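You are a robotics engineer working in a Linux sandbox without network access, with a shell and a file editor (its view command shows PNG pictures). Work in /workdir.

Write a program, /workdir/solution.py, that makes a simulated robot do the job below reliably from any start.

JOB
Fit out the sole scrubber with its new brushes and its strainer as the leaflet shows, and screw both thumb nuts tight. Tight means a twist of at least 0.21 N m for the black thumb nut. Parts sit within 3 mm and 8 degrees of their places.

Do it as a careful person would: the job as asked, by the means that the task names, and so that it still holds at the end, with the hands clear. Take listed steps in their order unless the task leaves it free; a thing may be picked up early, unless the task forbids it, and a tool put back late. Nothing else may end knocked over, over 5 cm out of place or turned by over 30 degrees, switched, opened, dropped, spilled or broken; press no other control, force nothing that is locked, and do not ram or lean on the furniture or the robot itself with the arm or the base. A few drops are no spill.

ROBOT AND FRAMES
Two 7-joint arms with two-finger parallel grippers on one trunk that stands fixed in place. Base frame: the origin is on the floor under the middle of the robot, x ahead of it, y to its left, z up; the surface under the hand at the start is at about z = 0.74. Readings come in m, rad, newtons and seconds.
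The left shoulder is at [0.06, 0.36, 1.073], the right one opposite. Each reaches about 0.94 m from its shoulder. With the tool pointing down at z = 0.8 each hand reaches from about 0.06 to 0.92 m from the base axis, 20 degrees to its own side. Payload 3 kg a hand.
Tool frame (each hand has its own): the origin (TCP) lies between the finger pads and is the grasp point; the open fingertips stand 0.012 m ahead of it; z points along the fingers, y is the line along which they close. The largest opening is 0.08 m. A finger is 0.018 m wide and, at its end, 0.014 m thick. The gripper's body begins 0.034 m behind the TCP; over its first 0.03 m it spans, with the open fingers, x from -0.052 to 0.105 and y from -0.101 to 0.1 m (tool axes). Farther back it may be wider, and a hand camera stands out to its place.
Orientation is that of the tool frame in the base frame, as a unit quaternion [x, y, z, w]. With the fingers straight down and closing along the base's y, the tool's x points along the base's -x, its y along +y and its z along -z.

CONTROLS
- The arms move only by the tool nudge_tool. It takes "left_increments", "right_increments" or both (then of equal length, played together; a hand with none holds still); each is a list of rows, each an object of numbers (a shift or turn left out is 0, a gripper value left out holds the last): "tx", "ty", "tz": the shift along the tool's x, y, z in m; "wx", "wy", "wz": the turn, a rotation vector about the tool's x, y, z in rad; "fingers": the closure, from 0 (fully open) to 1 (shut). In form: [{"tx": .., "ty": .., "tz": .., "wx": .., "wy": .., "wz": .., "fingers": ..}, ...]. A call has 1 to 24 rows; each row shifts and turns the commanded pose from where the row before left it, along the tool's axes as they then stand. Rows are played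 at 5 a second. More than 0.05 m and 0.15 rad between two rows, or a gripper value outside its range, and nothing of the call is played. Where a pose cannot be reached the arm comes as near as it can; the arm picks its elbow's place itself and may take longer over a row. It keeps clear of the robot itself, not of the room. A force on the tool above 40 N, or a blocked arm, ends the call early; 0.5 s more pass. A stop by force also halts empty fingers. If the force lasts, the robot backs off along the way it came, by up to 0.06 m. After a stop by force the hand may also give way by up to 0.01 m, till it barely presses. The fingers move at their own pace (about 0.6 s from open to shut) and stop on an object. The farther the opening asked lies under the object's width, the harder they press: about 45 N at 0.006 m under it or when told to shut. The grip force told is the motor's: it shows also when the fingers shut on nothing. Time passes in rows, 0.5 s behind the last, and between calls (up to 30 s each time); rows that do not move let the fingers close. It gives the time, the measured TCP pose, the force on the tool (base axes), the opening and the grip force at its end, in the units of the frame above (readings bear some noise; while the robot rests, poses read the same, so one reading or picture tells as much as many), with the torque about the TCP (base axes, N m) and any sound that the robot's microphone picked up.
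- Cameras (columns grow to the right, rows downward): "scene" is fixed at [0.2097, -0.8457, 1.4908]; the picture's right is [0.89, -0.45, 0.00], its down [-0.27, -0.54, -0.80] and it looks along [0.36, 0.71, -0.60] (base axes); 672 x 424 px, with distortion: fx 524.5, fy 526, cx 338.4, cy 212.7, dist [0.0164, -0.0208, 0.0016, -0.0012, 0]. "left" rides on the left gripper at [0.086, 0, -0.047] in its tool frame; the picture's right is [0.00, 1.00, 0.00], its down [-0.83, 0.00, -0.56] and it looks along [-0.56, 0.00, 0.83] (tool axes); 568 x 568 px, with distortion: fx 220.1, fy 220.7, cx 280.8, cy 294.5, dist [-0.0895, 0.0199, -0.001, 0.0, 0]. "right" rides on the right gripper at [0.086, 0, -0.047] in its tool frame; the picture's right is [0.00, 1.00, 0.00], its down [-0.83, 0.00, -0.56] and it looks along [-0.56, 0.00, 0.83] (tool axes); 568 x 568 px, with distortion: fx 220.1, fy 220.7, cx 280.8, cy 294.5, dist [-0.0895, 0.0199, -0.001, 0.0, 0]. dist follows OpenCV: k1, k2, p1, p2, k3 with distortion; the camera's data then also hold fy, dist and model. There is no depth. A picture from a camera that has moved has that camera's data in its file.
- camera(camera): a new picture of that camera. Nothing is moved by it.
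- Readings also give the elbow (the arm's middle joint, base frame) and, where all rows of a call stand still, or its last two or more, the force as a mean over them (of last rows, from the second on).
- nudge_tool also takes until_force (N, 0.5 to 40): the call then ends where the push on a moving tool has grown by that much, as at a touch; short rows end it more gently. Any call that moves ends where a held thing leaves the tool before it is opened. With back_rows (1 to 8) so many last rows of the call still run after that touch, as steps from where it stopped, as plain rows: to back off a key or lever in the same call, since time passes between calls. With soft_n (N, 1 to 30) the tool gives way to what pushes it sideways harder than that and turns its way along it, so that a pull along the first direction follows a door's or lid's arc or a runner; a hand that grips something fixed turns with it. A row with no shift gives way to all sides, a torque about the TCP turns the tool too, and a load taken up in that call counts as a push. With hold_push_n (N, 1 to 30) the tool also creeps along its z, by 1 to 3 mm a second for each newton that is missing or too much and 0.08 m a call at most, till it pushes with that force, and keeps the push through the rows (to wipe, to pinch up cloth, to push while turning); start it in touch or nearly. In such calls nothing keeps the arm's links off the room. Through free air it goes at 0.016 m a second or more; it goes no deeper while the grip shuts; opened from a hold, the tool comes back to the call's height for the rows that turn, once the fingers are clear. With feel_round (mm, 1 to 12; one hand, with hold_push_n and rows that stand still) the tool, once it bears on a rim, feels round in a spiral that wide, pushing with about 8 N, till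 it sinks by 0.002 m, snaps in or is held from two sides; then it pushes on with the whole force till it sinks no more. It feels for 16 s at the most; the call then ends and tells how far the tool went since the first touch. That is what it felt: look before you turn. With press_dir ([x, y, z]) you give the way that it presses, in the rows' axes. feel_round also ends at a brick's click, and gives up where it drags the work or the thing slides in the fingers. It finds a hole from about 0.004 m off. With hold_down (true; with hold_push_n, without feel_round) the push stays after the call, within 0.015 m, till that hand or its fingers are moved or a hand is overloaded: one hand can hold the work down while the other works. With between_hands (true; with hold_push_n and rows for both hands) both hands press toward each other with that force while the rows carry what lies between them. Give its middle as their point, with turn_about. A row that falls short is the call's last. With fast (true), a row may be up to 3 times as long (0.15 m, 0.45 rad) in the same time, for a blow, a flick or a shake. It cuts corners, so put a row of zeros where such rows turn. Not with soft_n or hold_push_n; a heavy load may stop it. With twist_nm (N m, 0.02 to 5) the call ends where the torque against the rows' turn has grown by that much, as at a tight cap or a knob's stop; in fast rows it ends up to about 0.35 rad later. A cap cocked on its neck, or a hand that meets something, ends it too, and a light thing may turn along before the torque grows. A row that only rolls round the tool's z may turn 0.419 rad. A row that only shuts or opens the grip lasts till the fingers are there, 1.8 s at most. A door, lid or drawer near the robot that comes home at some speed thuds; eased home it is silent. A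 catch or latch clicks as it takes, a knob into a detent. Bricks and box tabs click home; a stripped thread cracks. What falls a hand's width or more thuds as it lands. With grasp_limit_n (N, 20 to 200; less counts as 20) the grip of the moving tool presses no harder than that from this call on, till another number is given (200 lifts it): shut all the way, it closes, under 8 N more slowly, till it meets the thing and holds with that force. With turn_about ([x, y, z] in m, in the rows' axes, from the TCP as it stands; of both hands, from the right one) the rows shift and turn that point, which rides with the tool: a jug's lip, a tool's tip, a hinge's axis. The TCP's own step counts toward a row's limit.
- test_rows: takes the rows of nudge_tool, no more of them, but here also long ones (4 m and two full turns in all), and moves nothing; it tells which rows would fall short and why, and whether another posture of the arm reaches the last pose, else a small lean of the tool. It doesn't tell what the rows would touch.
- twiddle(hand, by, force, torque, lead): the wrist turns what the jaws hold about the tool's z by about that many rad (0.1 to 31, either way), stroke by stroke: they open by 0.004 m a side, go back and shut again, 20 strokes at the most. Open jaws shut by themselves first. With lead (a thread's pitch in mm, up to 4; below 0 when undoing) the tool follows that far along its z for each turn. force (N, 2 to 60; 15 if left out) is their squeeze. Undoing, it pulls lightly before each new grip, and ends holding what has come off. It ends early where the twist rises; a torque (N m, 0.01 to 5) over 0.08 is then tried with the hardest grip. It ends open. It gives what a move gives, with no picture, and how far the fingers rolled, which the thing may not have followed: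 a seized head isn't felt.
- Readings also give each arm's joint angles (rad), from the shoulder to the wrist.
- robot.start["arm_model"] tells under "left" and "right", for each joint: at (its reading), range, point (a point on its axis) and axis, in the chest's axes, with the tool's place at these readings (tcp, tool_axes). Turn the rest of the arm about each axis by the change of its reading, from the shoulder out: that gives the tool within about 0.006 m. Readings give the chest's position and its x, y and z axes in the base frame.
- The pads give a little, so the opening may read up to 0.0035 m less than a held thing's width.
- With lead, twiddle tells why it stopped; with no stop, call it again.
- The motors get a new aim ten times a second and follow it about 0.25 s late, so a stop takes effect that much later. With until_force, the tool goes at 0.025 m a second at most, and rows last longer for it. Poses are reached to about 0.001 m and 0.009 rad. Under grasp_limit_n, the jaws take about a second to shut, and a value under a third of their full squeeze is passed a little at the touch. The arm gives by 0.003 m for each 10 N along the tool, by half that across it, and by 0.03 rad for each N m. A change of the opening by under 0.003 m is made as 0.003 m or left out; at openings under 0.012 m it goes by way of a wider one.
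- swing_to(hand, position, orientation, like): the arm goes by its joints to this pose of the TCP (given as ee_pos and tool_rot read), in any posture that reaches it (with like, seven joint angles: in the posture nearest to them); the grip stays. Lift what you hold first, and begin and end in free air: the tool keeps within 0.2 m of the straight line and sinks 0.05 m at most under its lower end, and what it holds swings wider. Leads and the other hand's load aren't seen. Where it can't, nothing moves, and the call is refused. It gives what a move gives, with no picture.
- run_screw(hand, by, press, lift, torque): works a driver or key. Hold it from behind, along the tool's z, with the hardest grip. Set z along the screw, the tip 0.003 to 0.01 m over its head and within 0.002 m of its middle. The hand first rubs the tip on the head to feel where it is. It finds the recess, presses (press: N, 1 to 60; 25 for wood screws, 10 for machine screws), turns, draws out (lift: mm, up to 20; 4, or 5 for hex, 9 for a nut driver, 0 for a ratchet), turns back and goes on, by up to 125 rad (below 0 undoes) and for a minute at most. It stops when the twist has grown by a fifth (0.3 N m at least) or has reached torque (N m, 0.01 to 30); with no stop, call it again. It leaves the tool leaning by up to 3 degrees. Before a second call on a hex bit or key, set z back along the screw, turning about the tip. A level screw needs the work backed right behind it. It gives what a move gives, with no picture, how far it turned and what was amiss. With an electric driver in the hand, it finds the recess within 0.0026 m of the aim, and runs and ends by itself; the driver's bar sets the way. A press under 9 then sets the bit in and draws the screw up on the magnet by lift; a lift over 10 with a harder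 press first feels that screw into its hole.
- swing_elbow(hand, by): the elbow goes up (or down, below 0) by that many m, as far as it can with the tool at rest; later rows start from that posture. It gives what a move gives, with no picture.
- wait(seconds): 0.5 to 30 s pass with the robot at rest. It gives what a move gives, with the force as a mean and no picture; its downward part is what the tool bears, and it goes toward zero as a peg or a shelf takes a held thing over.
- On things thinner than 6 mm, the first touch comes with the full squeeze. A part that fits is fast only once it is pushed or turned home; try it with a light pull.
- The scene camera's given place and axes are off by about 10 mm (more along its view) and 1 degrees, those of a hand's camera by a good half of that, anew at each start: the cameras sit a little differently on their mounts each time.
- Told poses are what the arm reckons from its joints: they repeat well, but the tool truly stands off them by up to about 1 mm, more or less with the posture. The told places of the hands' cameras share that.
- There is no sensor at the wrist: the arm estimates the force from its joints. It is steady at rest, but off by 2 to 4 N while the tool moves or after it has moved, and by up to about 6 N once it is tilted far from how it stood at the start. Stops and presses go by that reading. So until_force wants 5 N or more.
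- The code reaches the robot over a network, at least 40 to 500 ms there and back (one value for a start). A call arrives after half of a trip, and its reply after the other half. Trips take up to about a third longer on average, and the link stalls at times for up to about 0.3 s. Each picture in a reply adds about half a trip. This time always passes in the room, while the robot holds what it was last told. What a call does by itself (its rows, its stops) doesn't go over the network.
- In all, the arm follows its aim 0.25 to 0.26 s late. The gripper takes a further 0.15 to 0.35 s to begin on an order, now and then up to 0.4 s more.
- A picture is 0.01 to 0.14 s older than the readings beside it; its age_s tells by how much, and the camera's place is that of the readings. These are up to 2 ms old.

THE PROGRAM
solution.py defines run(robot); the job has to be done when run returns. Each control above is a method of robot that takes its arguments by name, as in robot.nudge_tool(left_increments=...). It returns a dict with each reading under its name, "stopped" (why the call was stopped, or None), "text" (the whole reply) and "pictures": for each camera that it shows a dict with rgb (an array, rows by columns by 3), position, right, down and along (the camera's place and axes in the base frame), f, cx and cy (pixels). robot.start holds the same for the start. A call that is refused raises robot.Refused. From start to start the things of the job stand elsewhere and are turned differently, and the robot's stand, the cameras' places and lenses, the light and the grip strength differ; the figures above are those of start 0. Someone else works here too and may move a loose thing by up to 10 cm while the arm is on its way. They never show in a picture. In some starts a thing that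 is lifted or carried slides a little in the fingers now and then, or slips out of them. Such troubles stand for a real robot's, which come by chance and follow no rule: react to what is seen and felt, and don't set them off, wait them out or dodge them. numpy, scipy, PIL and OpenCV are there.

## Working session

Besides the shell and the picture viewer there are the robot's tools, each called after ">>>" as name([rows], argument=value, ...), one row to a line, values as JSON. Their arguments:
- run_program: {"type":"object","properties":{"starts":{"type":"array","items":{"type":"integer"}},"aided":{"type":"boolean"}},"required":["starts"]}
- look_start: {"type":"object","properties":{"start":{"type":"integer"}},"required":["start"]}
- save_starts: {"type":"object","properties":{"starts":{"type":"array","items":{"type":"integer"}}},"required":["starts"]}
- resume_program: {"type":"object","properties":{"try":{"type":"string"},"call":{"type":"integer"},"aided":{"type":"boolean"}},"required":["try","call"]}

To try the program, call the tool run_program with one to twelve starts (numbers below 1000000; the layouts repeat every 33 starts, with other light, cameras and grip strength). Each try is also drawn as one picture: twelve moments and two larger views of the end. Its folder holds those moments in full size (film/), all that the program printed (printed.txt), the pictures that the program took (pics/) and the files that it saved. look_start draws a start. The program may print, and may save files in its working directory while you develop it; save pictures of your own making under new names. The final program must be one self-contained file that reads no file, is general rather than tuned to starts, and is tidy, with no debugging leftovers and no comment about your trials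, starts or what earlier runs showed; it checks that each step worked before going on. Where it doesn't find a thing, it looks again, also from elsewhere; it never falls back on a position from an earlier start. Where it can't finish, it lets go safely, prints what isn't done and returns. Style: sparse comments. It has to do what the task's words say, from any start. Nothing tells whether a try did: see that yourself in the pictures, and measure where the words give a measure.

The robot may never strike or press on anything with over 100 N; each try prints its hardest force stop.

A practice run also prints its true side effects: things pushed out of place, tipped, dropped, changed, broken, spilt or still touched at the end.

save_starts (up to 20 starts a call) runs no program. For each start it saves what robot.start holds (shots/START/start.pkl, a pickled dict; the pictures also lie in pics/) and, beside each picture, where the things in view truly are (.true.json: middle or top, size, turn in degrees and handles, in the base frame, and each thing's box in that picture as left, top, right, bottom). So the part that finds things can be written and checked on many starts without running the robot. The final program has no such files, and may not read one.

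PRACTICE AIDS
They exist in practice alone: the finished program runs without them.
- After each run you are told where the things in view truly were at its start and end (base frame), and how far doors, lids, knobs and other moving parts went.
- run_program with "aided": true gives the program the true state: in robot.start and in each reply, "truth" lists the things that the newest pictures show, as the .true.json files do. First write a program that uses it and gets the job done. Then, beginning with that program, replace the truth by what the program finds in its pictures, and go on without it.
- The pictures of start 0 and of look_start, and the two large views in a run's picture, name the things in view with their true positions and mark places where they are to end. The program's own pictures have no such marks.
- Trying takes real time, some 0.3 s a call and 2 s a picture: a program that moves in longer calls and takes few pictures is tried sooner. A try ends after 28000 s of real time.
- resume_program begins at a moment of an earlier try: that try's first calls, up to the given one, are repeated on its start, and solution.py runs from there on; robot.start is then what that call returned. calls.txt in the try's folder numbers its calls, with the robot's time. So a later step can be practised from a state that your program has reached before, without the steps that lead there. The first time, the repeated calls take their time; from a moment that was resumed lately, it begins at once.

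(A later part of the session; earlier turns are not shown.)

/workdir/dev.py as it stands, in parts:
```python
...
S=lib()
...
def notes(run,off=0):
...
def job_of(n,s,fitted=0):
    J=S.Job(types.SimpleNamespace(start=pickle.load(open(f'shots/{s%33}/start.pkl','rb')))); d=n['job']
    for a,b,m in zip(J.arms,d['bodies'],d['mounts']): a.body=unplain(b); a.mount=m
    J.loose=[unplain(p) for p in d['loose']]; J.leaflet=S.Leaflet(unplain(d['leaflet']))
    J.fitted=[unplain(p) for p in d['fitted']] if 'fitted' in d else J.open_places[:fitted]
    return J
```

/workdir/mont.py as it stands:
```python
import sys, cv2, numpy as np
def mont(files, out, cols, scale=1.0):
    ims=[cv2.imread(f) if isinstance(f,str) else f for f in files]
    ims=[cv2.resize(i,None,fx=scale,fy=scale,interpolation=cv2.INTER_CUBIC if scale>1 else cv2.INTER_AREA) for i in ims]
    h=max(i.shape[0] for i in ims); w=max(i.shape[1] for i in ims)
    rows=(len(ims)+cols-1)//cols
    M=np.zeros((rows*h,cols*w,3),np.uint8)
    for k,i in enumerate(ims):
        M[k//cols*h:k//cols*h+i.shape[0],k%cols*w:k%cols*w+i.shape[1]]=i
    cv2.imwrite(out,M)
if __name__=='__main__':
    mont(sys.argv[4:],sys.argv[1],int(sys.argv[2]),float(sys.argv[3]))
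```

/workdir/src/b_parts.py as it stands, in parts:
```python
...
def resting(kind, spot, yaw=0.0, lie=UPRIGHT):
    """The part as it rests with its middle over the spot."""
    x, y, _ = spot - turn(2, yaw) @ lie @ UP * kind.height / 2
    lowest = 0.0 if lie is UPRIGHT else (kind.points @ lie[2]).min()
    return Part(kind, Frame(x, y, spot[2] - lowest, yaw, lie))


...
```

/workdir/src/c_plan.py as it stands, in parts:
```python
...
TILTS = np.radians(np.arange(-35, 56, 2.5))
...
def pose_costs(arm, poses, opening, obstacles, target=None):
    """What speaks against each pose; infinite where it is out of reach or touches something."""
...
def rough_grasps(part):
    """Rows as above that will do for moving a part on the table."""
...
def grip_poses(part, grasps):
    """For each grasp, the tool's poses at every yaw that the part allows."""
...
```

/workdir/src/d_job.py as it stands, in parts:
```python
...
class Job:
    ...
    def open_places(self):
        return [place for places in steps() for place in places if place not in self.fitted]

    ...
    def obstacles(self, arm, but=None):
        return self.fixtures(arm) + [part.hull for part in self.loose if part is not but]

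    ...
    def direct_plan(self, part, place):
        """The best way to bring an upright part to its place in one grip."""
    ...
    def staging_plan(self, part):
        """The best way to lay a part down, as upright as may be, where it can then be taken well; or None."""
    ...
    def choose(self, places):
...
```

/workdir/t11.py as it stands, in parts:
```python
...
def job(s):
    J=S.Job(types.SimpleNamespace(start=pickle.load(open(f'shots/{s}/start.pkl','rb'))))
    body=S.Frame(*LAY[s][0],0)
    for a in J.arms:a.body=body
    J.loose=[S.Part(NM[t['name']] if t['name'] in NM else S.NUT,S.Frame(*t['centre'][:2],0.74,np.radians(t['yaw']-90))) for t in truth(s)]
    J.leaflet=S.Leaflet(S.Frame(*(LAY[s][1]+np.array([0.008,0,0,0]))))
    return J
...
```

```bash
cd /workdir && cat src/d_job.py
```

```text
# ---------------------------------------------------------------- the job

Place = namedtuple("Place", "kind x y z")
Plan = namedtuple("Plan", "cost arm part pick put place laid", defaults=(None, None))
CALIBRATION_POSES = ((-0.04, 0.05, 0.0, -0.3), (0.03, 0.07, 0.9, 0.15), (0.03, 0.05, 0.0, 0.4),
                     (0.0, 0.02, -1.3, 0.1), (-0.03, 0.03, -2.6, 0.0))
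SURVEY_SPOTS = ((0.45, 0.13), (0.62, 0.13), (0.78, 0.15), (0.78, 0.43), (0.62, 0.45), (0.45, 0.43))
PECKS = sorted(product(range(-3, 4), range(-2, 3), [0]), key=lambda peck: peck[0] ** 2 + 1.5 * peck[1] ** 2)[:27]
PECK_STEP = 0.0012
THREAD_LENGTH, THREAD_TURN, PITCH = 0.007, 39.0, 1.25
TIGHT = 0.3
TRIES = 8


def steps():
    """The leaflet's steps, each a list of places on the body."""
    yield [Place(STRAINER, *DRAIN, -POCKET_DEPTH)]
    yield [Place(STRIP, *slot, -POCKET_DEPTH) for slot in SLOTS]
    z = 0.0
    for kind in STACK:
        yield [Place(kind, *spindle, z) for spindle in SPINDLES]
        z += kind.height


def part_at(place, body):
    return Part(place.kind, Frame(*body.to_world(place[1:]), body.yaw))


def release_opening(kind):
    return kind.width + (0.006 if kind is STRIP else 0.012)


def depths(place):
    """Heights over the seat: where the part can first touch, under which it is in, and where it is let go."""
    if place.z < 0:
        return -place.z, 0.005, -0.002
    tip = SPINDLE_HEIGHT - place.z
    if place.kind is NUT:
        return tip, THREAD_LENGTH + 0.0033, THREAD_LENGTH - 0.004
    return tip, max(SHAFT_HEIGHT - 0.008 - place.z, 0.0065), max(tip - 0.029 - place.kind.grip_height, 0)


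class Job:
    def __init__(self, robot):
        self.robot = robot
        self.arms = [Arm(robot, name) for name in ("left", "right")]
        self.leaflet, self.loose, self.fitted, self.upset, self.failed = None, [], [], set(), []

    @property
    def open_places(self):
        return [place for places in steps() for place in places if place not in self.fitted]

    # ------------------------------------------------------------ getting about

    @staticmethod
    def deck(arm):
        return Solid(0, -BODY_HEIGHT, 0, BODY_HALF, arm.body)

    def fixtures(self, arm, place=None):
        """The leaflet and the scrubber, deck first, but for the spindle of that place."""
        spindles = [s for s in SPINDLES if place is None or s != place[1:3]]
        things = [self.deck(arm), foot(arm.body)]
        things += [Solid(0.006, 0, SPINDLE_HEIGHT, frame=Frame(*arm.body.to_world([*s, 0]), 0)) for s in spindles]
        things += [part_at(p, arm.body).hull for p in self.fitted if p.z < 0 or p[1:3] in spindles]
        return things + [self.leaflet] * (self.leaflet is not None)

    def obstacles(self, arm, but=None):
        return self.fixtures(arm) + [part.hull for part in self.loose if part is not but]

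    def route(self, arm, goal):
        """Waypoints up, across and down to the goal."""
        tall = [thing for thing in self.fixtures(arm) if thing.highest > arm.table + 0.1]
        for extra in (0.0, 0.03, 0.06, 0.09):
            ends = [at_height(pose, max(pose[2], arm.table + TRAVEL_HEIGHT + extra)) for pose in (arm.pose, goal)]
            path = np.array([within_reach(arm, pose) for pose in np.linspace(*ends, 25)])
            if (clearances(arm, path, OPEN, tall).min() > 0.02
                    and (self.leaflet is None or self.leaflet.distance(path[:, :3]).min() > 0.1)):
                break
        return [*(ends if np.allclose(path, np.linspace(*ends, 25)) else path[::6]), goal]

    def unwind(self, arm):
#D        log('  unwind', arm.read('joint angles'))
        arm.move(*self.route(arm, arm.home))
        arm.swing_home()

    def travel(self, arm, goal, opening=None):
        """Returns why the arm stopped early, or None."""
        stopped = arm.move(*self.route(arm, goal), opening=opening)
        if stopped == FELL_SHORT:
#D            log('  SHORT', arm.pose, goal, [l for l in arm.reply['text'].splitlines() if 'short' in l])
            self.unwind(arm)
            stopped = arm.move(*self.route(arm, goal), opening=opening)
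#D        if stopped: log('  TRAVEL', stopped, arm.pose, goal)
        return stopped

    def park(self, arm):
        pose = np.array([0.48, arm.side * 0.62, TABLE_Z + 0.3, 0, 0, 0])
        if np.abs(arm.pose - pose).max() > 0.03:
            self.travel(arm, pose)

    def use(self, arm):
        self.park(self.arms[self.arms[0] is arm])
        if (np.abs(arm.read("joint angles")[[2, 4]]) > [1.0, 1.8]).any():
            self.unwind(arm)

    # ------------------------------------------------------------ looking round

    def find_body(self):
        body = rough_body([View(self.robot.start["pictures"][arm.name], arm.mount) for arm in self.arms])
        for arm in self.arms:
            arm.body = body or Frame(0, 0, TABLE_Z + BODY_HEIGHT, 0)
        for arm, x in product(self.arms, (0.5, 0.65)):
            if body is None:
                self.use(arm)
                self.travel(arm, np.array([x, arm.side * 0.1, TABLE_Z + 0.34, 0, 0, 0]))
                body = rough_body([arm.look()])
        if body is None:
            raise Trouble("the scrubber's body is not to be seen")
        for arm in self.arms:
            arm.body = body

    def calibrate(self, arm):
        """Find the camera's mount and the body from views of the deck and one light touch on it."""
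        self.use(arm)
        views = []
        for height in (0.195, 0.24):
            for x, y, yaw, tilt in CALIBRATION_POSES:
                pose = np.r_[arm.body.to_world([x, arm.side * y, height]), arm.side * yaw, tilt, 0]
                self.travel(arm, within_reach(arm, pose), OPEN)
                views.append(arm.look())
            _, body, good = calibrate(views, arm.body)
            if good:
                break
        else:
            raise Trouble(f"the {arm.name} camera does not make out the deck's edges")
        pose = np.r_[body.to_world([-0.045, arm.side * 0.07, 0.024]), 0, 0, 0]
        self.travel(arm, pose, opening=0.02)
        touched = arm.move(raised(pose, -0.024), step=0.002, until_force=5)
        arm.rest()
        deck_z = arm.measured()[2] - 0.012 if touched else None
        arm.mount, arm.body, _ = calibrate(views, body, deck_z)
#D        log('cal', arm.name, arm.mount * 1000, arm.body.origin, round(arm.body.yaw, 4), bool(touched))

    def survey(self, shift=0.0):
        """Find the loose parts afresh, and the leaflet if it is not yet known."""
        views = []
        for arm in sorted(self.arms, key=lambda arm: abs(arm.pose[1])):
            self.use(arm)
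            for x, y in SURVEY_SPOTS:
                pose = np.array([x - abs(shift), arm.side * (y + shift), arm.table + 0.25, 8 * shift, 0, 0])
                self.travel(arm, within_reach(arm, pose), OPEN)
                views.append(arm.look())
#D                note('sv', views[-1])
        self.leaflet = self.leaflet or find_leaflet(views, arm.body)
        if self.leaflet is None:
            raise Trouble("the leaflet's stand is not to be seen")
        kinds = [place.kind for place in self.open_places]
        upset = [kind for kind in self.upset if kind in kinds]
        self.loose = find_parts(views, kinds, upset, self.loose, self.deck(arm), self.leaflet)
        fits = [self.inspect(part) for part in self.loose if part.kind in upset]
        self.loose = ([part for part in self.loose if part.kind not in upset]
                      + share_out(fits, [kind for kind in kinds if kind in upset]))
#D        log('survey', len(self.loose), 'of', len(kinds), *[(p.kind.name, int(np.degrees(np.arccos(p.frame.lie[2, 2])))) for p in self.loose if not p.upright]); note('survey', job=self)

    def inspect(self, part):
        """Look closely and from two sides at a part that may have fallen: (score, the part as it lies)."""
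        poses = np.array([(*part.middle + LOOK_HEIGHT * UP, yaw, tilt, 0) for yaw in YAWS for tilt in TILTS[::4]])
        costs, arm = min(((pose_costs(arm, poses, OPEN, self.obstacles(arm)), arm) for arm in self.arms),
                         key=lambda option: option[0].min())
        views = []
        while len(views) < 2 and np.isfinite(costs.min()):
            pose = poses[costs.argmin()]
            self.use(arm)
            self.travel(arm, pose, OPEN)
            views.append(arm.look())
#D            note('insp', views[-1], part=part, body=arm.body)
            costs[np.cos(poses[:, 3] - pose[3]) > 0.3] = np.inf
#D        r = locate_fallen(part, views, [self.deck(arm)]); log(' inspect', part.kind.name, part.spot[:2] * 1000, len(views), *['%d:%.2f' % (np.degrees(np.arccos(p.frame.lie[2, 2])), s) for s, p in DEBUG['fits']], 'true', [t.get('tilt') for t in DEBUG.get('truth') or [] if np.hypot(*(r[1].spot - t['centre'])[:2]) < 0.015]); return r
        return locate_fallen(part, views, [self.deck(arm)])

    # ------------------------------------------------------------ planning

    def pick_options(self, arm, part, grasps):
        poses = grip_poses(part, grasps)
        costs = pose_costs(arm, poses, part.width + 0.012, self.obstacles(arm, part), part.hull)
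        for plan in self.failed:
            costs += 8 * (plan.arm is arm) * (np.abs(poses - plan.pick) < [0.012, 0.012, 1, 0.4, 0.2, 1]).all(-1)
        return poses, costs

    def put_options(self, arm, place, grasps):
        poses = raised(grip_poses(part_at(place, arm.body), grasps), depths(place)[2])
        deck, *others = self.fixtures(arm, place)
        return poses, pose_costs(arm, poses, release_opening(place.kind), others, deck)

    def direct_plan(self, part, place):
        """The best way to bring an upright part to its place in one grip."""
        grasps, plans = exact_grasps(part.kind), []
        for arm in self.arms:
            picks, pick_costs = self.pick_options(arm, part, grasps)
            puts, put_costs = self.put_options(arm, place, grasps)
            costs = pick_costs.min(1) + put_costs.min(1) + (0 if part.upright else np.inf)
            k = costs.argmin()
            plans.append(Plan(costs[k], arm, part, picks[k, pick_costs[k].argmin()], puts[k, put_costs[k].argmin()],
                              place))
        return min(plans, key=lambda plan: plan.cost)

    def staging_plan(self, part):
        """The best way to lay a part down, as upright as may be, where it can then be taken well; or None."""
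        options, grasps = [], rough_grasps(part)
        for arm in self.arms:
            picks, costs = self.pick_options(arm, part, grasps)
            costs += (grasps[:, :1] / grasps[:, 0].max()) ** 2
            good = np.isfinite(costs) & (costs <= np.sort(costs, 1)[:, 2:3])
            for pick, cost in zip(picks[good], costs[good]):
                extra, put = setting_down(part, pick)
                options.append(Plan(cost + extra, arm, part, pick, put))
        best = {}
        for plan in sorted(options, key=lambda plan: plan.cost):
            best.setdefault((plan.arm, round(2 * plan.put[4])), plan)
        return next(filter(None, map(self.at_free_spot, best.values())), None)

    def at_free_spot(self, plan):
        arm, part = plan.arm, plan.part
        place = next(place for place in self.open_places if place.kind is part.kind)
        obstacles = self.obstacles(arm, part)
        spots = np.array(list(product(np.arange(0.38, 0.77, 0.03), np.arange(-0.54, 0.55, 0.03), [arm.table])))
        room = np.min([obstacle.distance(spots) for obstacle in obstacles], 0) - part.kind.radius
        way = np.linalg.norm(spots - part.middle, axis=1)
        for spot in spots[np.argsort(way - 20 * np.minimum(room, 0.06))][:80]:
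            puts = np.c_[spot + turn(2, YAWS) @ plan.put[:3], YAWS, np.tile(plan.put[4:], (len(YAWS), 1))]
            costs = pose_costs(arm, puts, part.width + 0.012, obstacles) - 8 * plan.put[4] ** 2
            put = puts[costs.argmin()]
            laid = resting(part.kind, spot, put[3])
            if costs.min() < 25 and self.direct_plan(laid, place).cost < 20:
                if part.needs_upending:
                    x, y, _ = tool_axes(put) @ (part.frame.axes[:, 2] @ tool_axes(plan.pick))
                    laid = resting(part.kind, spot, np.arctan2(y, x), ON_END)
                return plan._replace(put=put, laid=laid)
        return None

    def choose(self, places):
        parts = [part for part in self.loose if part.kind is places[0].kind]
        if not parts:
            raise Mishap("none is to be seen")
        plans = {(part, place): self.direct_plan(part, place) for part in parts for place in places}
        count = min(len(parts), len(places))
        pairings = [[plans[pair] for pair in zip(some, others)]
                    for some in permutations(parts, count) for others in combinations(places, count)]
        pairing = min(pairings, key=lambda pairing: sum(min(plan.cost, 100) for plan in pairing))
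        plan = min(pairing, key=lambda plan: plan.cost)
        if plan.cost > 20:
            plan = min([plan, *filter(None, map(self.staging_plan, parts))],
                       key=lambda plan: plan.cost + 15 * (plan.place is None))
        if np.isinf(plan.cost):
            plan = self.clearing_plan(plan.part)
        return plan

    def clearing_plan(self, part):
        """A way to move one of the neighbours that keep the hands from the part."""
        poses, opening = grip_poses(part, rough_grasps(part)).reshape(-1, 6), part.width + 0.012
        others = [other for other in self.loose if other is not part]
        for arm in self.arms:
            costs = pose_costs(arm, poses, opening, self.fixtures(arm), part.hull)
            room = clearances(arm, poses[[costs.argmin()]], opening, [other.hull for other in others])[0]
            if np.isfinite(costs.min()):
                for plan in filter(None, map(self.staging_plan, compress(others, room < 0.004))):
                    return plan
        raise Mishap("the hands cannot get at it")

    # ------------------------------------------------------------ handling

    def look_closely(self, plan):
        """The part as the hand sees it from above the grip."""
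        arm, part = plan.arm, plan.part
        self.use(arm)
        if self.travel(arm, raised(plan.pick, LOOK_HEIGHT), OPEN):
            raise Mishap("the hand did not get there")
        view = arm.look()
        score, seen = locate(part, [view], [self.deck(arm)], 0.018)
#D        note('pick', view, part=seen); log(' look %.2f' % score, (seen.frame.origin - part.frame.origin)[:2] * 1000, 'q', arm.read('joint angles').round(1), 'w %.0f' % wrist_error(arm))
        if score < LEAST_SCORE:
            raise Mishap("it is no longer where it was")
        return seen

    def take(self, plan, seen):
        """Grip the part. Returns where its origin then is in the tool's frame."""
        arm, part, opening = plan.arm, plan.part, plan.part.width + 0.012
        pose = np.r_[seen.frame.to_world(part.frame.to_local(plan.pick[:3])), plan.pick[3:]]
        pose[3] += seen.frame.yaw - part.frame.yaw
        arm.move(raised(pose, LOOK_HEIGHT - 0.01), opening=opening)
        if arm.move(pose, step=0.004, until_force=8) and arm.pose[2] > pose[2] + (0.003 if plan.place else 0.007):
#D            log(' DESCENT', (arm.pose - pose) * 1000, arm.read('contact_force')); note('blocked', arm.look())
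            raise Mishap("something is in the hand's way")
        arm.fingers(0)
#D        note('grip', arm.look(), part=seen, gap=arm.gap, pose=arm.measured()); log(' gap %.1f' % ((arm.gap - part.width) * 1000), (arm.measured() - pose)[:3] * 1000, arm.read('grasp_force'))
        if abs(arm.gap - part.width) > (0.003 if plan.place else 0.006):
            arm.fingers(opening)
            raise Mishap("the fingers did not close on it")
        grip = arm.measured()
        return (seen.frame.origin - grip[:3]) @ tool_axes(grip) * [1, 0, 1]

    def carry(self, arm, goal):
        stopped = arm.move(raised(arm.pose, 0.03), step=0.015) or self.travel(arm, goal)
        if not arm.holding:
#D            note('lost', arm.look())
            raise Mishap("it slipped from the fingers")
        if stopped:
            raise Mishap("the hand did not get there")

    def lay_down(self, arm, pose):
        if np.linalg.norm(arm.pose[:3] - pose[:3]) > 0.04:
            self.travel(arm, raised(pose, 0.04))
        if arm.holding:
            arm.move(pose, step=0.004, until_force=6)
#D            log(' laid', (arm.measured() - pose) * 1000); note('laid', arm.look())
            arm.fingers(arm.gap + 0.016)

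    def insert(self, arm, place, seated):
        """Lower the part into its place; where it meets a rim, try a little to the side.

        A first touch that comes early shows how far the part has slid down in the fingers.
        """
        first, inside, last = depths(place)
        arm.move(raised(seated, first + 0.02))
        start, slid, stops = first + 0.01, 0.0, {}
        for _ in PECKS:
            peck = next(peck for peck in PECKS if stops.get(peck, 0) < inside + slid)
            aim = seated + np.r_[turn(2, seated[3]) @ peck * PECK_STEP, 0, 0, 0]
            arm.settle(raised(aim, start))
            arm.move(raised(aim, last), step=0.004, until_force=8)
            arm.rest()
#D            log(' in', np.array(peck[:2]) * 1.2, (arm.measured() - seated)[:3] * 1000, round((inside + slid) * 1000), arm.read('contact_force'))
#D            if not stops: note('in', arm.look())
            if not arm.holding:
                raise Mishap("it slipped from the fingers")
            stops[peck] = arm.measured()[2] - seated[2]
            if stops[peck] < inside + slid:
                return
            start, slid = stops[peck] + 0.009, max(slid, stops[peck] - first - 0.001)
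            arm.move(at_height(arm.pose, seated[2] + start), step=0.01)
        raise Mishap("it does not go into its place")

    def draw_in(self, arm, held):
        """A strip's free end can hang on the pocket's rim; draw the held end up to its wall to let it drop."""
        way = turn(2, arm.pose[3])[:, 0] * np.copysign(0.008, held[0])
#D        start = arm.measured()
        stopped = arm.move(arm.pose + np.r_[way, 0, 0, 0], step=0.001, until_force=8)
#D        log(' drawn', bool(stopped), (arm.measured() - start)[:3] * 1000, arm.read('contact_force'), held * 1000)
        if not stopped:
            raise Mishap("it is not in its pocket")

    def twiddle(self, arm, by):
        """Returns how far the fingers rolled and whether the twist asked for was reached."""
        arm.reply = self.robot.twiddle(hand=arm.name, by=by, force=30, torque=TIGHT * (1 if by > 0 else 3),
                                       lead=np.sign(by) * PITCH)
        arm.pose = arm.measured()
#D        log(' twiddle', arm.reply['stopped'], arm.reply['fingers rolled'], arm.pose[:3], arm.gap)
        return arm.reply["fingers rolled"], "torque" in (arm.reply["stopped"] or "")

    def screw(self, arm):
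        """Run the nut down till it is tight twice over; one that binds early or never is taken off again."""
        rolled, tight = 0.0, 0
        for _ in range(8):
            more, reached = self.twiddle(arm, 20)
            rolled, tight = rolled + more, tight + 1 if reached else 0
            if tight == 2 or rolled > 2 * THREAD_TURN:
                break
        if tight == 2 and rolled > 0.8 * THREAD_TURN:
            return
        for _ in range(4):
            if not arm.holding:
                self.twiddle(arm, -20)
        raise Mishap("it does not run down its thread")

    def is_seated(self, arm, place, view):
        """Whether the part shows at its seat, and better there than anywhere above it."""
        seat = part_at(place, refit_body(view, arm.body))
        screens = [self.deck(arm)] if place.z < 0 else []
        above = [] if place.z < 0 else np.arange(0.009, depths(place)[0] + 0.003, 0.004)
        score, *others = (search(Part(seat.kind, seat.frame.moved(z * UP)), [view], screens, 0.002, 0.0007)[0]
                          for z in (0, *above))
#D        note('done', view, place=place, body=arm.body); log(' seated %.2f %.2f' % (score, max([0, *others])))
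        return score > max([0.18, *others])

    def put(self, plan, held):
        arm, place = plan.arm, plan.place
        over = within_reach(arm, at_height(plan.put, arm.table + TRAVEL_HEIGHT))
        self.carry(arm, over)
        view = arm.look()
        body = refit_body(view, arm.body)
#D        note('over', view, gap=arm.gap, body=body); log(' body', (body.origin - arm.body.origin)[:2] * 1000, round(body.yaw - arm.body.yaw, 4), 'q', arm.read('joint angles').round(1), 'w %.0f' % wrist_error(arm))
        seated = plan.put + [0, 0, 0, body.yaw - arm.body.yaw, 0, 0]
        seated[:3] = body.to_world(place[1:]) - tool_axes(seated) @ held
        self.insert(arm, place, seated)
        if place.kind is STRIP:
            self.draw_in(arm, held)
        elif place.kind is NUT:
            self.screw(arm)
        arm.fingers(release_opening(place.kind))
        arm.move(at_height(arm.pose, over[2] - 0.03))
        for yaw in (over[3], 0.0, -1.2 * arm.side):
            self.travel(arm, within_reach(arm, np.r_[over[:3], yaw, over[4:] * (yaw == over[3])]), OPEN)
            if self.is_seated(arm, place, arm.look()):
                return
#D        log(' NOT SEATED'); return
        raise Trouble(f"a {place.kind.name} is not down in its place")

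    def carry_out(self, plan):
        arm = plan.arm
        try:
            seen = self.look_closely(plan)
            if np.linalg.norm(seen.spot - plan.part.spot) > 0.006:
#D                log(' SHIFTED')
                self.loose.append(seen)
            elif plan.place:
                self.put(plan, self.take(plan, seen))
                self.fitted.append(plan.place)
            else:
                self.take(plan, seen)
                self.carry(arm, raised(plan.put, 0.04))
                self.lay_down(arm, plan.put)
                self.loose.append(plan.laid)
            self.loose.remove(plan.part)
        except Mishap:
            self.failed.append(plan)
            raise
        finally:
            if arm.holding:
                self.lay_down(arm, plan.pick)
            if arm.pose[2] < arm.table + LOOK_HEIGHT:
                arm.move(raised(arm.pose, LOOK_HEIGHT))

    def fit(self, places):
        kind, mishaps = places[0].kind, []
        for _ in range(3 * TRIES):
            try:
                plan = self.choose([place for place in places if place not in self.fitted])
#D                log(kind.name, plan.arm.name, '%.1f' % plan.cost, plan.pick, plan.put, 'Place' if plan.place else 'STAGE')
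                self.carry_out(plan)
                if all(place in self.fitted for place in places):
                    return
                if not plan.part.upright and not plan.part.needs_upending:
                    self.survey()
            except Mishap as mishap:
#D                log(' MISHAP', mishap)
#D                if len(mishaps) > 1 and all('cannot get' in str(m) or 'none is' in str(m) for m in mishaps[-2:] + [mishap]): mishaps = [mishap] * TRIES
                mishaps.append(mishap)
                if len(mishaps) > TRIES:
                    raise Trouble(f"a {kind.name} could not be fitted: {mishap}") from None
                self.upset.add(kind)
                self.survey(0.03 * (len(mishaps) % 3 - 1))
        raise Trouble(f"a {kind.name} could not be set upright")

    def work(self):
        self.find_body()
        for arm in self.arms:
            self.calibrate(arm)
        self.survey()
        for places in steps():
            self.fit(places)


def run(robot):
#D    robot = Spy(robot)
    job = Job(robot)
    try:
        job.work()
    except Trouble as trouble:
        print(f"Stopped: {trouble}. Not fitted:", ", ".join(place.kind.name for place in job.open_places))
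#D    except Exception:
#D        import traceback; print(traceback.format_exc()[-600:])
    for arm in job.arms:
        job.park(arm)
#D    robot.finish()
```

```bash
cd /workdir && cat dev.py && cat src/dbg.py && cat build.py && cat t11.py && cat ev.py && ls runs | tail -5
```

```text
import sys,pickle,glob,json,importlib.util,numpy as np,cv2
from mont import mont
def lib(*names):
    from build import build; src=build(True)
    import os; f='/tmp/sol%d.py'%os.getpid(); open(f,'w').write(src)
    spec=importlib.util.spec_from_file_location('sol',f); m=importlib.util.module_from_spec(spec); spec.loader.exec_module(m); return m
S=lib()
def mk(d):
    v=S.View.__new__(S.View); v.hand_open=True; v.__dict__.update(d); v.rgb=v.rgb.astype(np.float32); return v
def data(run):
    D=pickle.load(open(run+'/data.pkl','rb'))
    for n in('left','right'):
        for k in('cal','survey'): D[n][k]=[mk(d) for d in D[n][k]]
    return D
def bgr(v): return v.rgb[:,:,::-1].astype(np.uint8).copy()
def truth(s):
    T={}
    for c in('scene','left','right'):
        for t in json.load(open(f'/workdir/shots/{s%33}/pics/000_{c}.true.json'))['things']: T[(t['name'],*t['centre'])]=t
    return list(T.values())
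def ortho(v,c,z,half=0.04,res=0.0005):
    g=np.arange(-half,half,res); X,Y=np.meshgrid(c[0]-g,c[1]-g,indexing='ij')
    return S.sample(v.rgb,v.project(np.stack([X,Y,np.full_like(X,z)],-1)))
NM={'splash disc':S.DISC,'black brush ring':S.BLACK_RING,'blue brush ring':S.BLUE_RING,'white brush ring':S.WHITE_RING,'orange spacer':S.SPACER,'clamp flange':S.FLANGE,'red strip brush':S.STRIP,'drain strainer':S.STRAINER}
np.set_printoptions(precision=3,suppress=True,linewidth=200)
import os
KINDS={k.name:k for k in S.KIT}
def unplain(x):
    if isinstance(x,tuple) and x and x[0]=='Frame': return S.Frame(*x[1:])
    if isinstance(x,tuple) and x and x[0]=='Part': return S.Part(KINDS[x[1]],unplain(x[2]))
    if isinstance(x,tuple) and x and x[0]=='Place': return S.Place(KINDS[x[1]],*x[2:])
    return x
class N(dict):
    def __getattr__(s,k):
        if k=='v':
            if '_v' not in s: s['_v']=mk(dict(s['view'],rgb=cv2.imread(s['file'])[:,:,::-1]))
            return s['_v']
        return unplain(s[k])
def notes(run,off=0):
    run=run if run.startswith('runs') else 'runs/'+run
    calls=[int(l.split()[0]) for l in open(run+'/calls.txt') if l.strip().endswith('camera')]
    pics=sorted((f for f in glob.glob(run+'/pics/*.png') if not os.path.basename(f).startswith('000')),key=lambda f:int(os.path.basename(f).split('_')[0]))
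    out=[]
    for n in pickle.load(open(run+'/notes.pkl','rb')):
        n=N(n); n['run']=run
        if 'pic' in n: n['file']=pics[len(pics)-len(calls)+calls.index(off+int(n['pic'].split('_')[0]))]
        out.append(n)
    return out
def crop(v,point,half=70,k=4,pts=None,text=None):
    c=v.project(point)
    M=np.array([[k,0,k*(half-c[0])],[0,k,k*(half-c[1])]]); im=cv2.warpAffine(bgr(v),M,(int(2*half*k),int(2*half*k)),flags=cv2.INTER_CUBIC)
    if pts is not None:
        for u in v.project(pts): cv2.circle(im,tuple(np.round(M@np.r_[u,1]).astype(int).tolist()),1,(0,255,0),-1)
    if text: cv2.putText(im,text,(4,16),0,0.5,(0,255,255),1)
    return im
def outline(v,p):
    sh=~S.hidden(p.kind.points,p.frame.to_local(v.at),p.kind.solids,0.03,12)
    return p.frame.to_world(p.kind.points[sh])
import types
def job_of(n,s,fitted=0):
    J=S.Job(types.SimpleNamespace(start=pickle.load(open(f'shots/{s%33}/start.pkl','rb')))); d=n['job']
    for a,b,m in zip(J.arms,d['bodies'],d['mounts']): a.body=unplain(b); a.mount=m
    J.loose=[unplain(p) for p in d['loose']]; J.leaflet=S.Leaflet(unplain(d['leaflet']))
    J.fitted=[unplain(p) for p in d['fitted']] if 'fitted' in d else J.open_places[:fitted]
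    return J

import pickle
DEBUG = {}
NOTES = []
np.set_printoptions(precision=3, suppress=True, linewidth=200)
LOG = []
def log(*a):
    LOG.append('%d ' % DEBUG.get('calls', 0) + ' '.join(str(np.round(x, 3 if np.abs(x).max() < 4 and len(x) != 2 else 1).tolist()) if isinstance(x, np.ndarray) else str(x) for x in a))
    if len(LOG) % 10 == 0: open('log.txt', 'w').write('\n'.join(LOG) + '\n')
def plain(x):
    if isinstance(x, Frame): return ('Frame', *x.origin, x.yaw) + (() if x.lie is UPRIGHT else (x.lie,))
    if isinstance(x, Part): return ('Part', x.kind.name, plain(x.frame))
    if isinstance(x, Place): return ('Place', x.kind.name, *x[1:])
    if isinstance(x, Job): return dict(loose=[plain(p) for p in x.loose], leaflet=plain(x.leaflet.frame), bodies=[plain(a.body) for a in x.arms], mounts=[a.mount for a in x.arms], fitted=[plain(p) for p in x.fitted])
    return x
def note(label, view=None, **info):
    d = dict(label=label, call=DEBUG.get('calls'), **{k: plain(v) for k, v in info.items()})
    if view is not None:
        d['view'] = {k: v for k, v in view.__dict__.items() if k not in ('rgb', 'edges', 'red_edges')}; d['pic'] = DEBUG['pic']; d['truth'] = DEBUG.get('truth')
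    NOTES.append(d)
class Spy:
    def __init__(self, robot):
        self.r, self.start, self.Refused = robot, robot.start, robot.Refused; DEBUG['calls'] = 0
    def __getattr__(self, name):
        def call(**k):
            rep = getattr(self.r, name)(**k); DEBUG['calls'] += 1
            if name == 'camera': DEBUG['pic'] = '%03d_%s' % (DEBUG['calls'], k['camera']); DEBUG['truth'] = rep.get('truth')
            for line in rep['text'].splitlines():
                if any(w in line.lower() for w in ('sound', 'heard', 'thud', 'click', 'microphone')): log('  SOUND', line[:200])
            if rep.get('stopped') and 'changed by as much' not in rep['stopped'] and name != 'twiddle': log('  STOP', rep['stopped'])
            return rep
        return call
    def finish(self):
        open('log.txt', 'w').write('\n'.join(LOG) + '\n'); pickle.dump(NOTES, open('notes.pkl', 'wb'))
def wrist_error(arm):
    m = arm.robot.start['arm_model'][arm.name]; q = arm.read('joint angles'); p = np.array(m['point'][5], float)
    for k in range(4, -1, -1):
        p = Rotation.from_rotvec(np.array(m['axis'][k]) * (q[k] - m['at'][k])).apply(p - m['point'][k]) + m['point'][k]
    return 1000 * np.linalg.norm(p + arm.robot.start['chest position'] - wrist(arm, arm.measured())[0])
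KIT = [place.kind for places in steps() for place in places]
import sys,glob,re
def build(debug):
    src=''.join(open(f).read() for f in sorted(glob.glob('/workdir/src/[a-z]_*.py')))
    if debug: return re.sub(r'(?m)^#D','',src)+open('/workdir/src/dbg.py').read()
    return re.sub(r'(?m)^#D.*\n','',src)
if __name__=='__main__':
    s=build('final' not in sys.argv); compile(s,'solution.py','exec'); open('/workdir/solution.py','w').write(s); print(len(s.splitlines()),'lines')
# pick feasibility of nominal / moved / fallen parts on all layouts
from dev import *
import types,time
from itertools import product
LAY=pickle.load(open('lay.pkl','rb'))
def job(s):
    J=S.Job(types.SimpleNamespace(start=pickle.load(open(f'shots/{s}/start.pkl','rb'))))
    body=S.Frame(*LAY[s][0],0)
    for a in J.arms:a.body=body
    J.loose=[S.Part(NM[t['name']] if t['name'] in NM else S.NUT,S.Frame(*t['centre'][:2],0.74,np.radians(t['yaw']-90))) for t in truth(s)]
    J.leaflet=S.Leaflet(S.Frame(*(LAY[s][1]+np.array([0.008,0,0,0]))))
    return J
def free(J,part,but):
    pts=part.frame.to_world(part.kind.points)
    return min(o.distance(pts).min() for o in J.obstacles(J.arms[0],but))>0.001 and pts[:,0].min()>0.32
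def cases(s,rng,n,fall):
    J=job(s)
    for places in S.steps():
        for place in places:
            ps=[p for p in J.loose if p.kind is place.kind]
            if ps:
                p=ps[rng.integers(len(ps))]
                for k in range(n):
                    for _ in range(20):
                        a=rng.uniform(0,6.28); r=rng.uniform(0.02,0.1) if not fall else abs(rng.normal(0,0.07))
                        lie=([S.UPRIGHT]+p.kind.falls)[rng.integers(len(p.kind.falls)+1)] if fall else S.UPRIGHT
                        q=S.resting(p.kind,p.frame.origin+[r*np.cos(a),r*np.sin(a),0],rng.uniform(0,6.28) if fall else p.frame.yaw,lie)
                        if free(J,q,p): break
                    else: continue
                    J.loose.remove(p); J.loose.append(q); yield J,q,place; J.loose.remove(q); J.loose.append(p)
                J.loose.remove(p)
            J.fitted.append(place)
def feasible(J,q,G,alone=False):
    keep=J.loose
    if alone: J.loose=[q]
    r=any(np.isfinite(J.pick_options(a,q,G)[1]).any() for a in J.arms)
    J.loose=keep; return r
if __name__=='__main__':
  for fall in(0,1):
    rng=np.random.default_rng(fall); C=np.zeros(5,int); bad=[]
    for s in range(33):
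        for J,q,place in cases(s,rng,1,fall):
            C[0]+=1
            G=S.grasps_for(q.kind,S.TILTS)
            if feasible(J,q,G): continue
            C[1]+=1
            if feasible(J,q,G,True): continue
            C[2]+=1
            G2=np.concatenate([G+[0,0,np.radians(r)] for r in(-15,-8,8,15)])
            if feasible(J,q,G2,True): continue
            C[3]+=1
            b=J.arms[0].body.to_local(q.middle)
            bad.append('%d %s%s w%.2f,%.2f b%.2f,%.2f leaf%.0f'%(s,q.kind.name,'' if q.upright else '*',*q.middle[:2],*b[:2],J.leaflet.distance(q.middle)*1000))
    print(fall,C); print('; '.join(bad))
import sys,re,glob
# only the unusual lines of the logs
for run in sorted(sum([glob.glob(f'runs/{a}*') for a in sys.argv[1:]],[])):
    print('==',run, open(run+'/printed.txt').read().strip()[-500:]); head=None; o=[]
    for l in open(run+'/log.txt'):
        l=l.rstrip(); w=l.split(); t=None
        if w[-1] in('Place','STAGE'):
            v=[float(x) for x in re.findall(r'-?\d+\.\d+',l)]
            head='\n%s %s %s%.0f (%.2f,%.2f) y%.0f t%.0f>%.0f r%.0f'%(w[0],' '.join(w[1:-15]),w[-15][0],*v[-13:-10],v[-9]*57.3,v[-8]*57.3,v[-2]*57.3,v[-7]*57.3)
            if w[-1]=='STAGE': t='STAGE'
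        elif w[1]=='look': t=float(w[2])<0.28 and 'look'+w[2]
        elif w[1]=='gap': t=abs(float(w[2]))>2 and 'gap'+w[2]
        elif w[1]=='in': t='[0.0, 0.0]' not in l and 'peck'
        elif w[1]=='seated': t=(float(w[2])<0.24 or float(w[2])<float(w[3])+0.02) and 'seated%s/%s'%(w[2],w[3])
        elif w[1]=='twiddle': t=None
        elif w[1]=='SOUND': t='thud' in l and 'thud'
        elif w[1]=='inspect':
            tr=l.split('true')[1].strip(); sc=re.findall(r'(\d+):([\d.]+)',l); b=max(sc,key=lambda s:float(s[1]))
            t=(tr not in('[]','[0]','[None]') or (b[0]!='0' and float(b[1])>0.2) or (tr=='[]' and 0.2<float(b[1])<0.3)) and '%s%s'%(tr,','.join(a+':'+c[1:] for a,c in sc)) or 'i'
        elif w[1]=='survey': t=(int(w[0])>100 or w[2]!=w[4]) and 'S%s/%s'%(w[2],w[4])
        elif w[1]=='drawn': t=w[2]!='True' and 'NOTDRAWN'
        elif w[1]=='TRAVEL' and 'held' in l or w[1]=='STOP' and 'held' in l: t=None
        elif w[1] in('body','cal','laid','unwind'): t=None
        elif w[1]=='TIPPED': t='TIPPED'
        elif 'injected' in l: t=None
        else: t=' '.join(w[1:])[:70]+';'
        if t:
            if head: o.append(head); head=None
            o.append(t)
    print(' '.join(o).strip())
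029_start112
029_start113
029_start114
029_start115
029_start99
```

```bash
cd /workdir && cat > t30.py <<'EOF'
from dev import *
n=[x for x in notes('029_start115') if x['label']=='survey']
print(len(n))
for k,x in enumerate(n[:3]):
    J=job_of(x,115)
    print([(p.kind.name,p.spot[:2].round(3).tolist()) for p in J.loose if p.kind is S.SPACER], len(J.fitted))
J=job_of(n[1],115)
q=S.resting(S.SPACER,np.array([0.977,0.339,J.arms[0].table]))
J.loose.append(q)
poses=np.array([(*q.middle+S.LOOK_HEIGHT*S.UP,yaw,tilt,0) for yaw in S.YAWS for tilt in S.TILTS[::4]])
for a in J.arms:
    c=S.pose_costs(a,poses,S.OPEN,J.obstacles(a)); print(a.name,c.min(),np.isfinite(c).sum(),poses[c.argmin()])
place=[p for p in J.open_places if p.kind is S.SPACER][0]
p=J.direct_plan(q,place); print(p.cost,p.pick,p.put)
p=J.staging_plan(q); print(p and (p.cost,p.pick,p.put))
# reach map
a=J.arms[0]
for x in np.arange(0.86,1.08,0.02):
    row=[]
    for y in np.arange(0.0,0.62,0.1):
        q=S.resting(S.SPACER,np.array([x,y,a.table]))
        poses=S.grip_poses(q,S.rough_grasps(q))
        c=S.pose_costs(a,poses,0.035,[],q.hull)
        poses=np.array([(*q.middle+S.LOOK_HEIGHT*S.UP,yaw,tilt,0) for yaw in S.YAWS for tilt in S.TILTS[::4]])
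        row.append('%5.1f/%5.1f'%(c.min(),S.pose_costs(a,poses,S.OPEN,[]).min()))
    print('%.2f'%x,*row)
print('103')
n=[x for x in notes('029_start103') if x['label']=='survey']
J=job_of(n[0],103)
p=J.choose(J.open_places[:1]); print(p.cost,p.arm.name,p.pick,p.put,p.place)
EOF
python t30.py; grep -n "spacer" runs/029_start115/log.txt | head -20; head -12 runs/029_start103/log.txt
```

```text
4
[('spacer', [0.665, -0.433]), ('spacer', [0.741, 0.134]), ('spacer', [0.373, -0.137]), ('spacer', [0.913, 0.306])] 0
[] 12
[] 12
left inf 0 [ 0.977  0.339  0.847 -4.014 -0.611  0.   ]
right inf 0 [ 0.977  0.339  0.847 -4.014 -0.611  0.   ]
inf [ 0.977  0.339  0.757 -4.014 -0.611  0.   ] [ 0.635 -0.08   0.892 -0.175 -0.611  0.   ]
None
0.86   5.8/  3.4   1.7/  1.5   0.7/  0.6   0.4/  0.5   0.3/  0.5   0.6/  0.6   1.4/  1.1
0.88   inf/  4.7   2.9/  2.0   1.4/  1.1   0.9/  0.6   0.8/  0.6   1.2/  0.9   2.5/  1.8
0.90   inf/  inf   7.7/  3.5   2.5/  1.8   1.7/  1.5   1.6/  1.5   2.2/  1.6   4.9/  3.0
0.92   inf/  inf   inf/  5.1   5.0/  3.1   3.0/  2.1   2.9/  2.0   3.9/  2.8   inf/  4.5
0.94   inf/  inf   inf/  inf   inf/  4.6   8.0/  3.6   7.9/  3.5  11.6/  4.3   inf/  inf
0.96   inf/  inf   inf/  inf   inf/ 13.9   inf/ 10.1   inf/  9.9   inf/ 10.7   inf/  inf
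0.98   inf/  inf   inf/  inf   inf/  inf   inf/  inf   inf/  inf   inf/  inf   inf/  inf
1.00   inf/  inf   inf/  inf   inf/  inf   inf/  inf   inf/  inf   inf/  inf   inf/  inf
1.02   inf/  inf   inf/  inf   inf/  inf   inf/  inf   inf/  inf   inf/  inf   inf/  inf
1.04   inf/  inf   inf/  inf   inf/  inf   inf/  inf   inf/  inf   inf/  inf   inf/  inf
1.06   inf/  inf   inf/  inf   inf/  inf   inf/  inf   inf/  inf   inf/  inf   inf/  inf
1.08   inf/  inf   inf/  inf   inf/  inf   inf/  inf   inf/  inf   inf/  inf   inf/  inf
103
12.77522279638365 left [ 0.807  0.003  0.768 -3.142  0.524  0.   ] [ 0.557  0.049  0.806 -2.618  0.524  0.   ] Place(kind=<sol.Kind object at 0x7f9771e0acf0>, x=-0.058, y=0.0, z=-0.0105)
48:250 spacer right 0.0 [0.665, -0.433, 0.754, 0.0, 0.0, 0.0] [0.635, 0.082, 0.889, 0.175, 0.0, 0.0] Place
54:273 spacer right 0.1 [0.373, -0.137, 0.754, 0.175, 0.0, 0.0] [0.636, -0.082, 0.889, 0.175, 0.0, 0.0] Place
72:346 spacer left 1.2 [0.741, 0.134, 0.755, -0.175, 0.175, 0.0] [0.634, 0.084, 0.89, -0.175, 0.175, 0.0] Place
78:373 spacer left 4.7 [0.913, 0.306, 0.756, -0.349, -0.436, 0.0] [0.635, -0.08, 0.891, -0.175, -0.436, 0.0] Place
82:420  inspect spacer [976.2, 340.7] 0 0:0.00 89:0.00 true []
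83:427  inspect spacer [282.0, 655.7] 2 0:0.01 89:0.06 true []
84:434  inspect spacer [328.1, -671.4] 2 0:0.03 89:0.05 true []
89:481  inspect spacer [232.5, 176.5] 2 0:0.00 89:0.00 true []
90:487  inspect spacer [229.5, 132.8] 2 0:0.00 89:0.00 true []
91:487  inspect spacer [968.3, 337.8] 0 0:0.00 89:0.00 true []
94:524  inspect spacer [971.5, 340.8] 0 0:0.00 89:0.00 true []
20 cal left [-2.5, -0.2, 3.2, -4.2, -3.6, 2.3] [0.615, 0.05, 0.79] 0.0053 True
40 cal right [-2.8, -1.6, 5.7, 3.2, -5.3, -2.6] [0.615, 0.049, 0.79] 0.005 True
77 survey 19 of 19
77 strainer left 10.1 [0.807, 0.003, 0.767, -0.873, -0.611, 0.0] [0.557, 0.049, 0.805, -0.175, -0.611, 0.0] Place
80  look 0.40 [0.0, -0.9] q [0.1, 1.0, 0.5, 1.4, -0.2, 0.3, -0.5] w 53
82   STOP stopped in row 10 (left hand): the arm was blocked (hand on something outside); the commanded pose is now the measured one
82  DESCENT [4.0, -0.5, 68.6, -2.6, -10.5, 10.5] [-0.2, 1.4, 1.9]
85  MISHAP something is in the hand's way
130  inspect strainer [807.1, 2.5] 2 0:0.37 89:0.12 115:0.22 180:0.22 true []
138  inspect strainer [319.6, -617.2] 2 0:0.12 89:0.13 115:0.12 180:0.00 true []
144  inspect strainer [286.7, -617.7] 2 0:0.11 89:0.12 115:0.16 180:0.00 true []
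150  inspect strainer [354.2, -616.4] 2 0:0.00 89:0.11 115:0.13 180:0.11 true []
```

```bash
cd /workdir && sed -n 76,84p runs/029_start115/log.txt; ls runs/029_start115; cat > t31.py <<'EOF'
from t11 import *
D=[]
for s in range(33):
    J=job(s)
    sh=[a.shoulder for a in J.arms]
    d=sorted([(min(np.linalg.norm(p.middle+[0,0,0.007]-x) for x in sh),p.kind.name) for p in J.loose])[::-1]
    D+= [x[0] for x in d]
    print(s,sh[0].round(3),len(d),['%.3f %s'%x for x in d[:3]])
D=np.array(D)
rng=np.random.default_rng(0)
# chance that a random move of 2..10 cm leaves reach
for lim in (0.925,0.935,0.945):
    h=np.sqrt(D**2-0.32**2)[:,None]; a=rng.uniform(0,6.28,(len(D),200)); r=rng.uniform(0.02,0.1,a.shape)
    d=np.sqrt((h+r*np.cos(a))**2+(r*np.sin(a))**2+0.32**2)
    print(lim,(d>lim).mean())
EOF
python t31.py
```

```text
366  in [0.0, 0.0] [0.3, -0.6, 16.9] 38 [-0.2, -4.4, 0.6]
373  seated 0.56 0.44
373 spacer left 4.7 [0.913, 0.306, 0.756, -0.349, -0.436, 0.0] [0.635, -0.08, 0.891, -0.175, -0.436, 0.0] Place
376  look 0.36 [0.0, 0.0] q [-0.1, 1.1, 0.3, 1.0, -0.1, 0.6, -0.3] w 14
381  gap -23.0 [-0.6, -0.6, 0.44] 26.9
383  MISHAP the fingers did not close on it
420  inspect spacer [976.2, 340.7] 0 0:0.00 89:0.00 true []
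427  inspect spacer [282.0, 655.7] 2 0:0.01 89:0.06 true []
434  inspect spacer [328.1, -671.4] 2 0:0.03 89:0.05 true []
calls.txt
film
film.png
log.txt
notes.pkl
pics
printed.txt
solution.py
0 [0.06  0.36  1.073] 16 ['0.899 black ring', '0.897 blue ring', '0.832 red strip brush']
1 [0.06  0.36  1.073] 16 ['0.861 red strip brush', '0.842 spacer', '0.830 spacer']
2 [0.06  0.36  1.073] 16 ['0.839 clamp flange', '0.838 red strip brush', '0.822 white ring']
3 [0.06  0.36  1.073] 16 ['0.859 black ring', '0.844 blue ring', '0.831 spacer']
4 [0.06  0.36  1.073] 16 ['0.811 blue ring', '0.770 red strip brush', '0.770 clamp flange']
5 [0.06  0.36  1.073] 16 ['0.850 blue ring', '0.778 clamp flange', '0.748 black ring']
6 [0.06  0.36  1.073] 16 ['0.880 blue ring', '0.860 red strip brush', '0.851 splash disc']
7 [0.06  0.36  1.073] 16 ['0.900 white ring', '0.815 spacer', '0.783 splash disc']
8 [0.06  0.36  1.073] 16 ['0.860 blue ring', '0.832 blue ring', '0.798 spacer']
9 [0.06  0.36  1.073] 16 ['0.923 clamp flange', '0.841 splash disc', '0.834 red strip brush']
10 [0.06  0.36  1.073] 16 ['0.894 spacer', '0.882 clamp flange', '0.851 clamp flange']
11 [0.06  0.36  1.073] 16 ['0.837 red strip brush', '0.821 spacer', '0.819 spacer']
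12 [0.06  0.36  1.073] 16 ['0.924 white ring', '0.835 red strip brush', '0.818 clamp flange']
13 [0.06  0.36  1.073] 16 ['0.881 spacer', '0.857 red strip brush', '0.771 red strip brush']
14 [0.06  0.36  1.073] 16 ['0.877 black ring', '0.850 red strip brush', '0.837 blue ring']
15 [0.06  0.36  1.073] 16 ['0.895 red strip brush', '0.884 blue ring', '0.871 black ring']
16 [0.06  0.36  1.073] 16 ['0.913 spacer', '0.816 red strip brush', '0.795 splash disc']
17 [0.06  0.36  1.073] 16 ['0.860 black ring', '0.828 red strip brush', '0.811 red strip brush']
18 [0.06  0.36  1.073] 16 ['0.851 white ring', '0.843 clamp flange', '0.837 spacer']
19 [0.06  0.36  1.073] 16 ['0.868 white ring', '0.845 white ring', '0.843 spacer']
20 [0.06  0.36  1.073] 16 ['0.909 blue ring', '0.880 clamp flange', '0.864 black ring']
21 [0.06  0.36  1.073] 16 ['0.905 spacer', '0.880 splash disc', '0.860 spacer']
22 [0.06  0.36  1.073] 16 ['0.873 white ring', '0.826 spacer', '0.821 red strip brush']
23 [0.06  0.36  1.073] 16 ['0.888 splash disc', '0.841 red strip brush', '0.824 spacer']
24 [0.06  0.36  1.073] 16 ['0.865 red strip brush', '0.818 spacer', '0.811 clamp flange']
25 [0.06  0.36  1.073] 16 ['0.833 splash disc', '0.809 spacer', '0.779 blue ring']
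26 [0.06  0.36  1.073] 16 ['0.850 black ring', '0.847 blue ring', '0.813 red strip brush']
27 [0.06  0.36  1.073] 16 ['0.921 black ring', '0.845 spacer', '0.789 red strip brush']
28 [0.06  0.36  1.073] 16 ['0.911 spacer', '0.847 blue ring', '0.846 spacer']
29 [0.06  0.36  1.073] 16 ['0.804 black ring', '0.790 spacer', '0.777 spacer']
30 [0.06  0.36  1.073] 16 ['0.915 spacer', '0.848 clamp flange', '0.798 black ring']
31 [0.06  0.36  1.073] 16 ['0.907 red strip brush', '0.900 spacer', '0.893 spacer']
32 [0.06  0.36  1.073] 16 ['0.901 white ring', '0.825 blue ring', '0.780 spacer']
0.925 0.018390151515151516
0.935 0.013039772727272728
0.945 0.008920454545454546
```

```bash
cd /workdir && python build.py && cp -r src src_v3
```

```text
1374 lines
```

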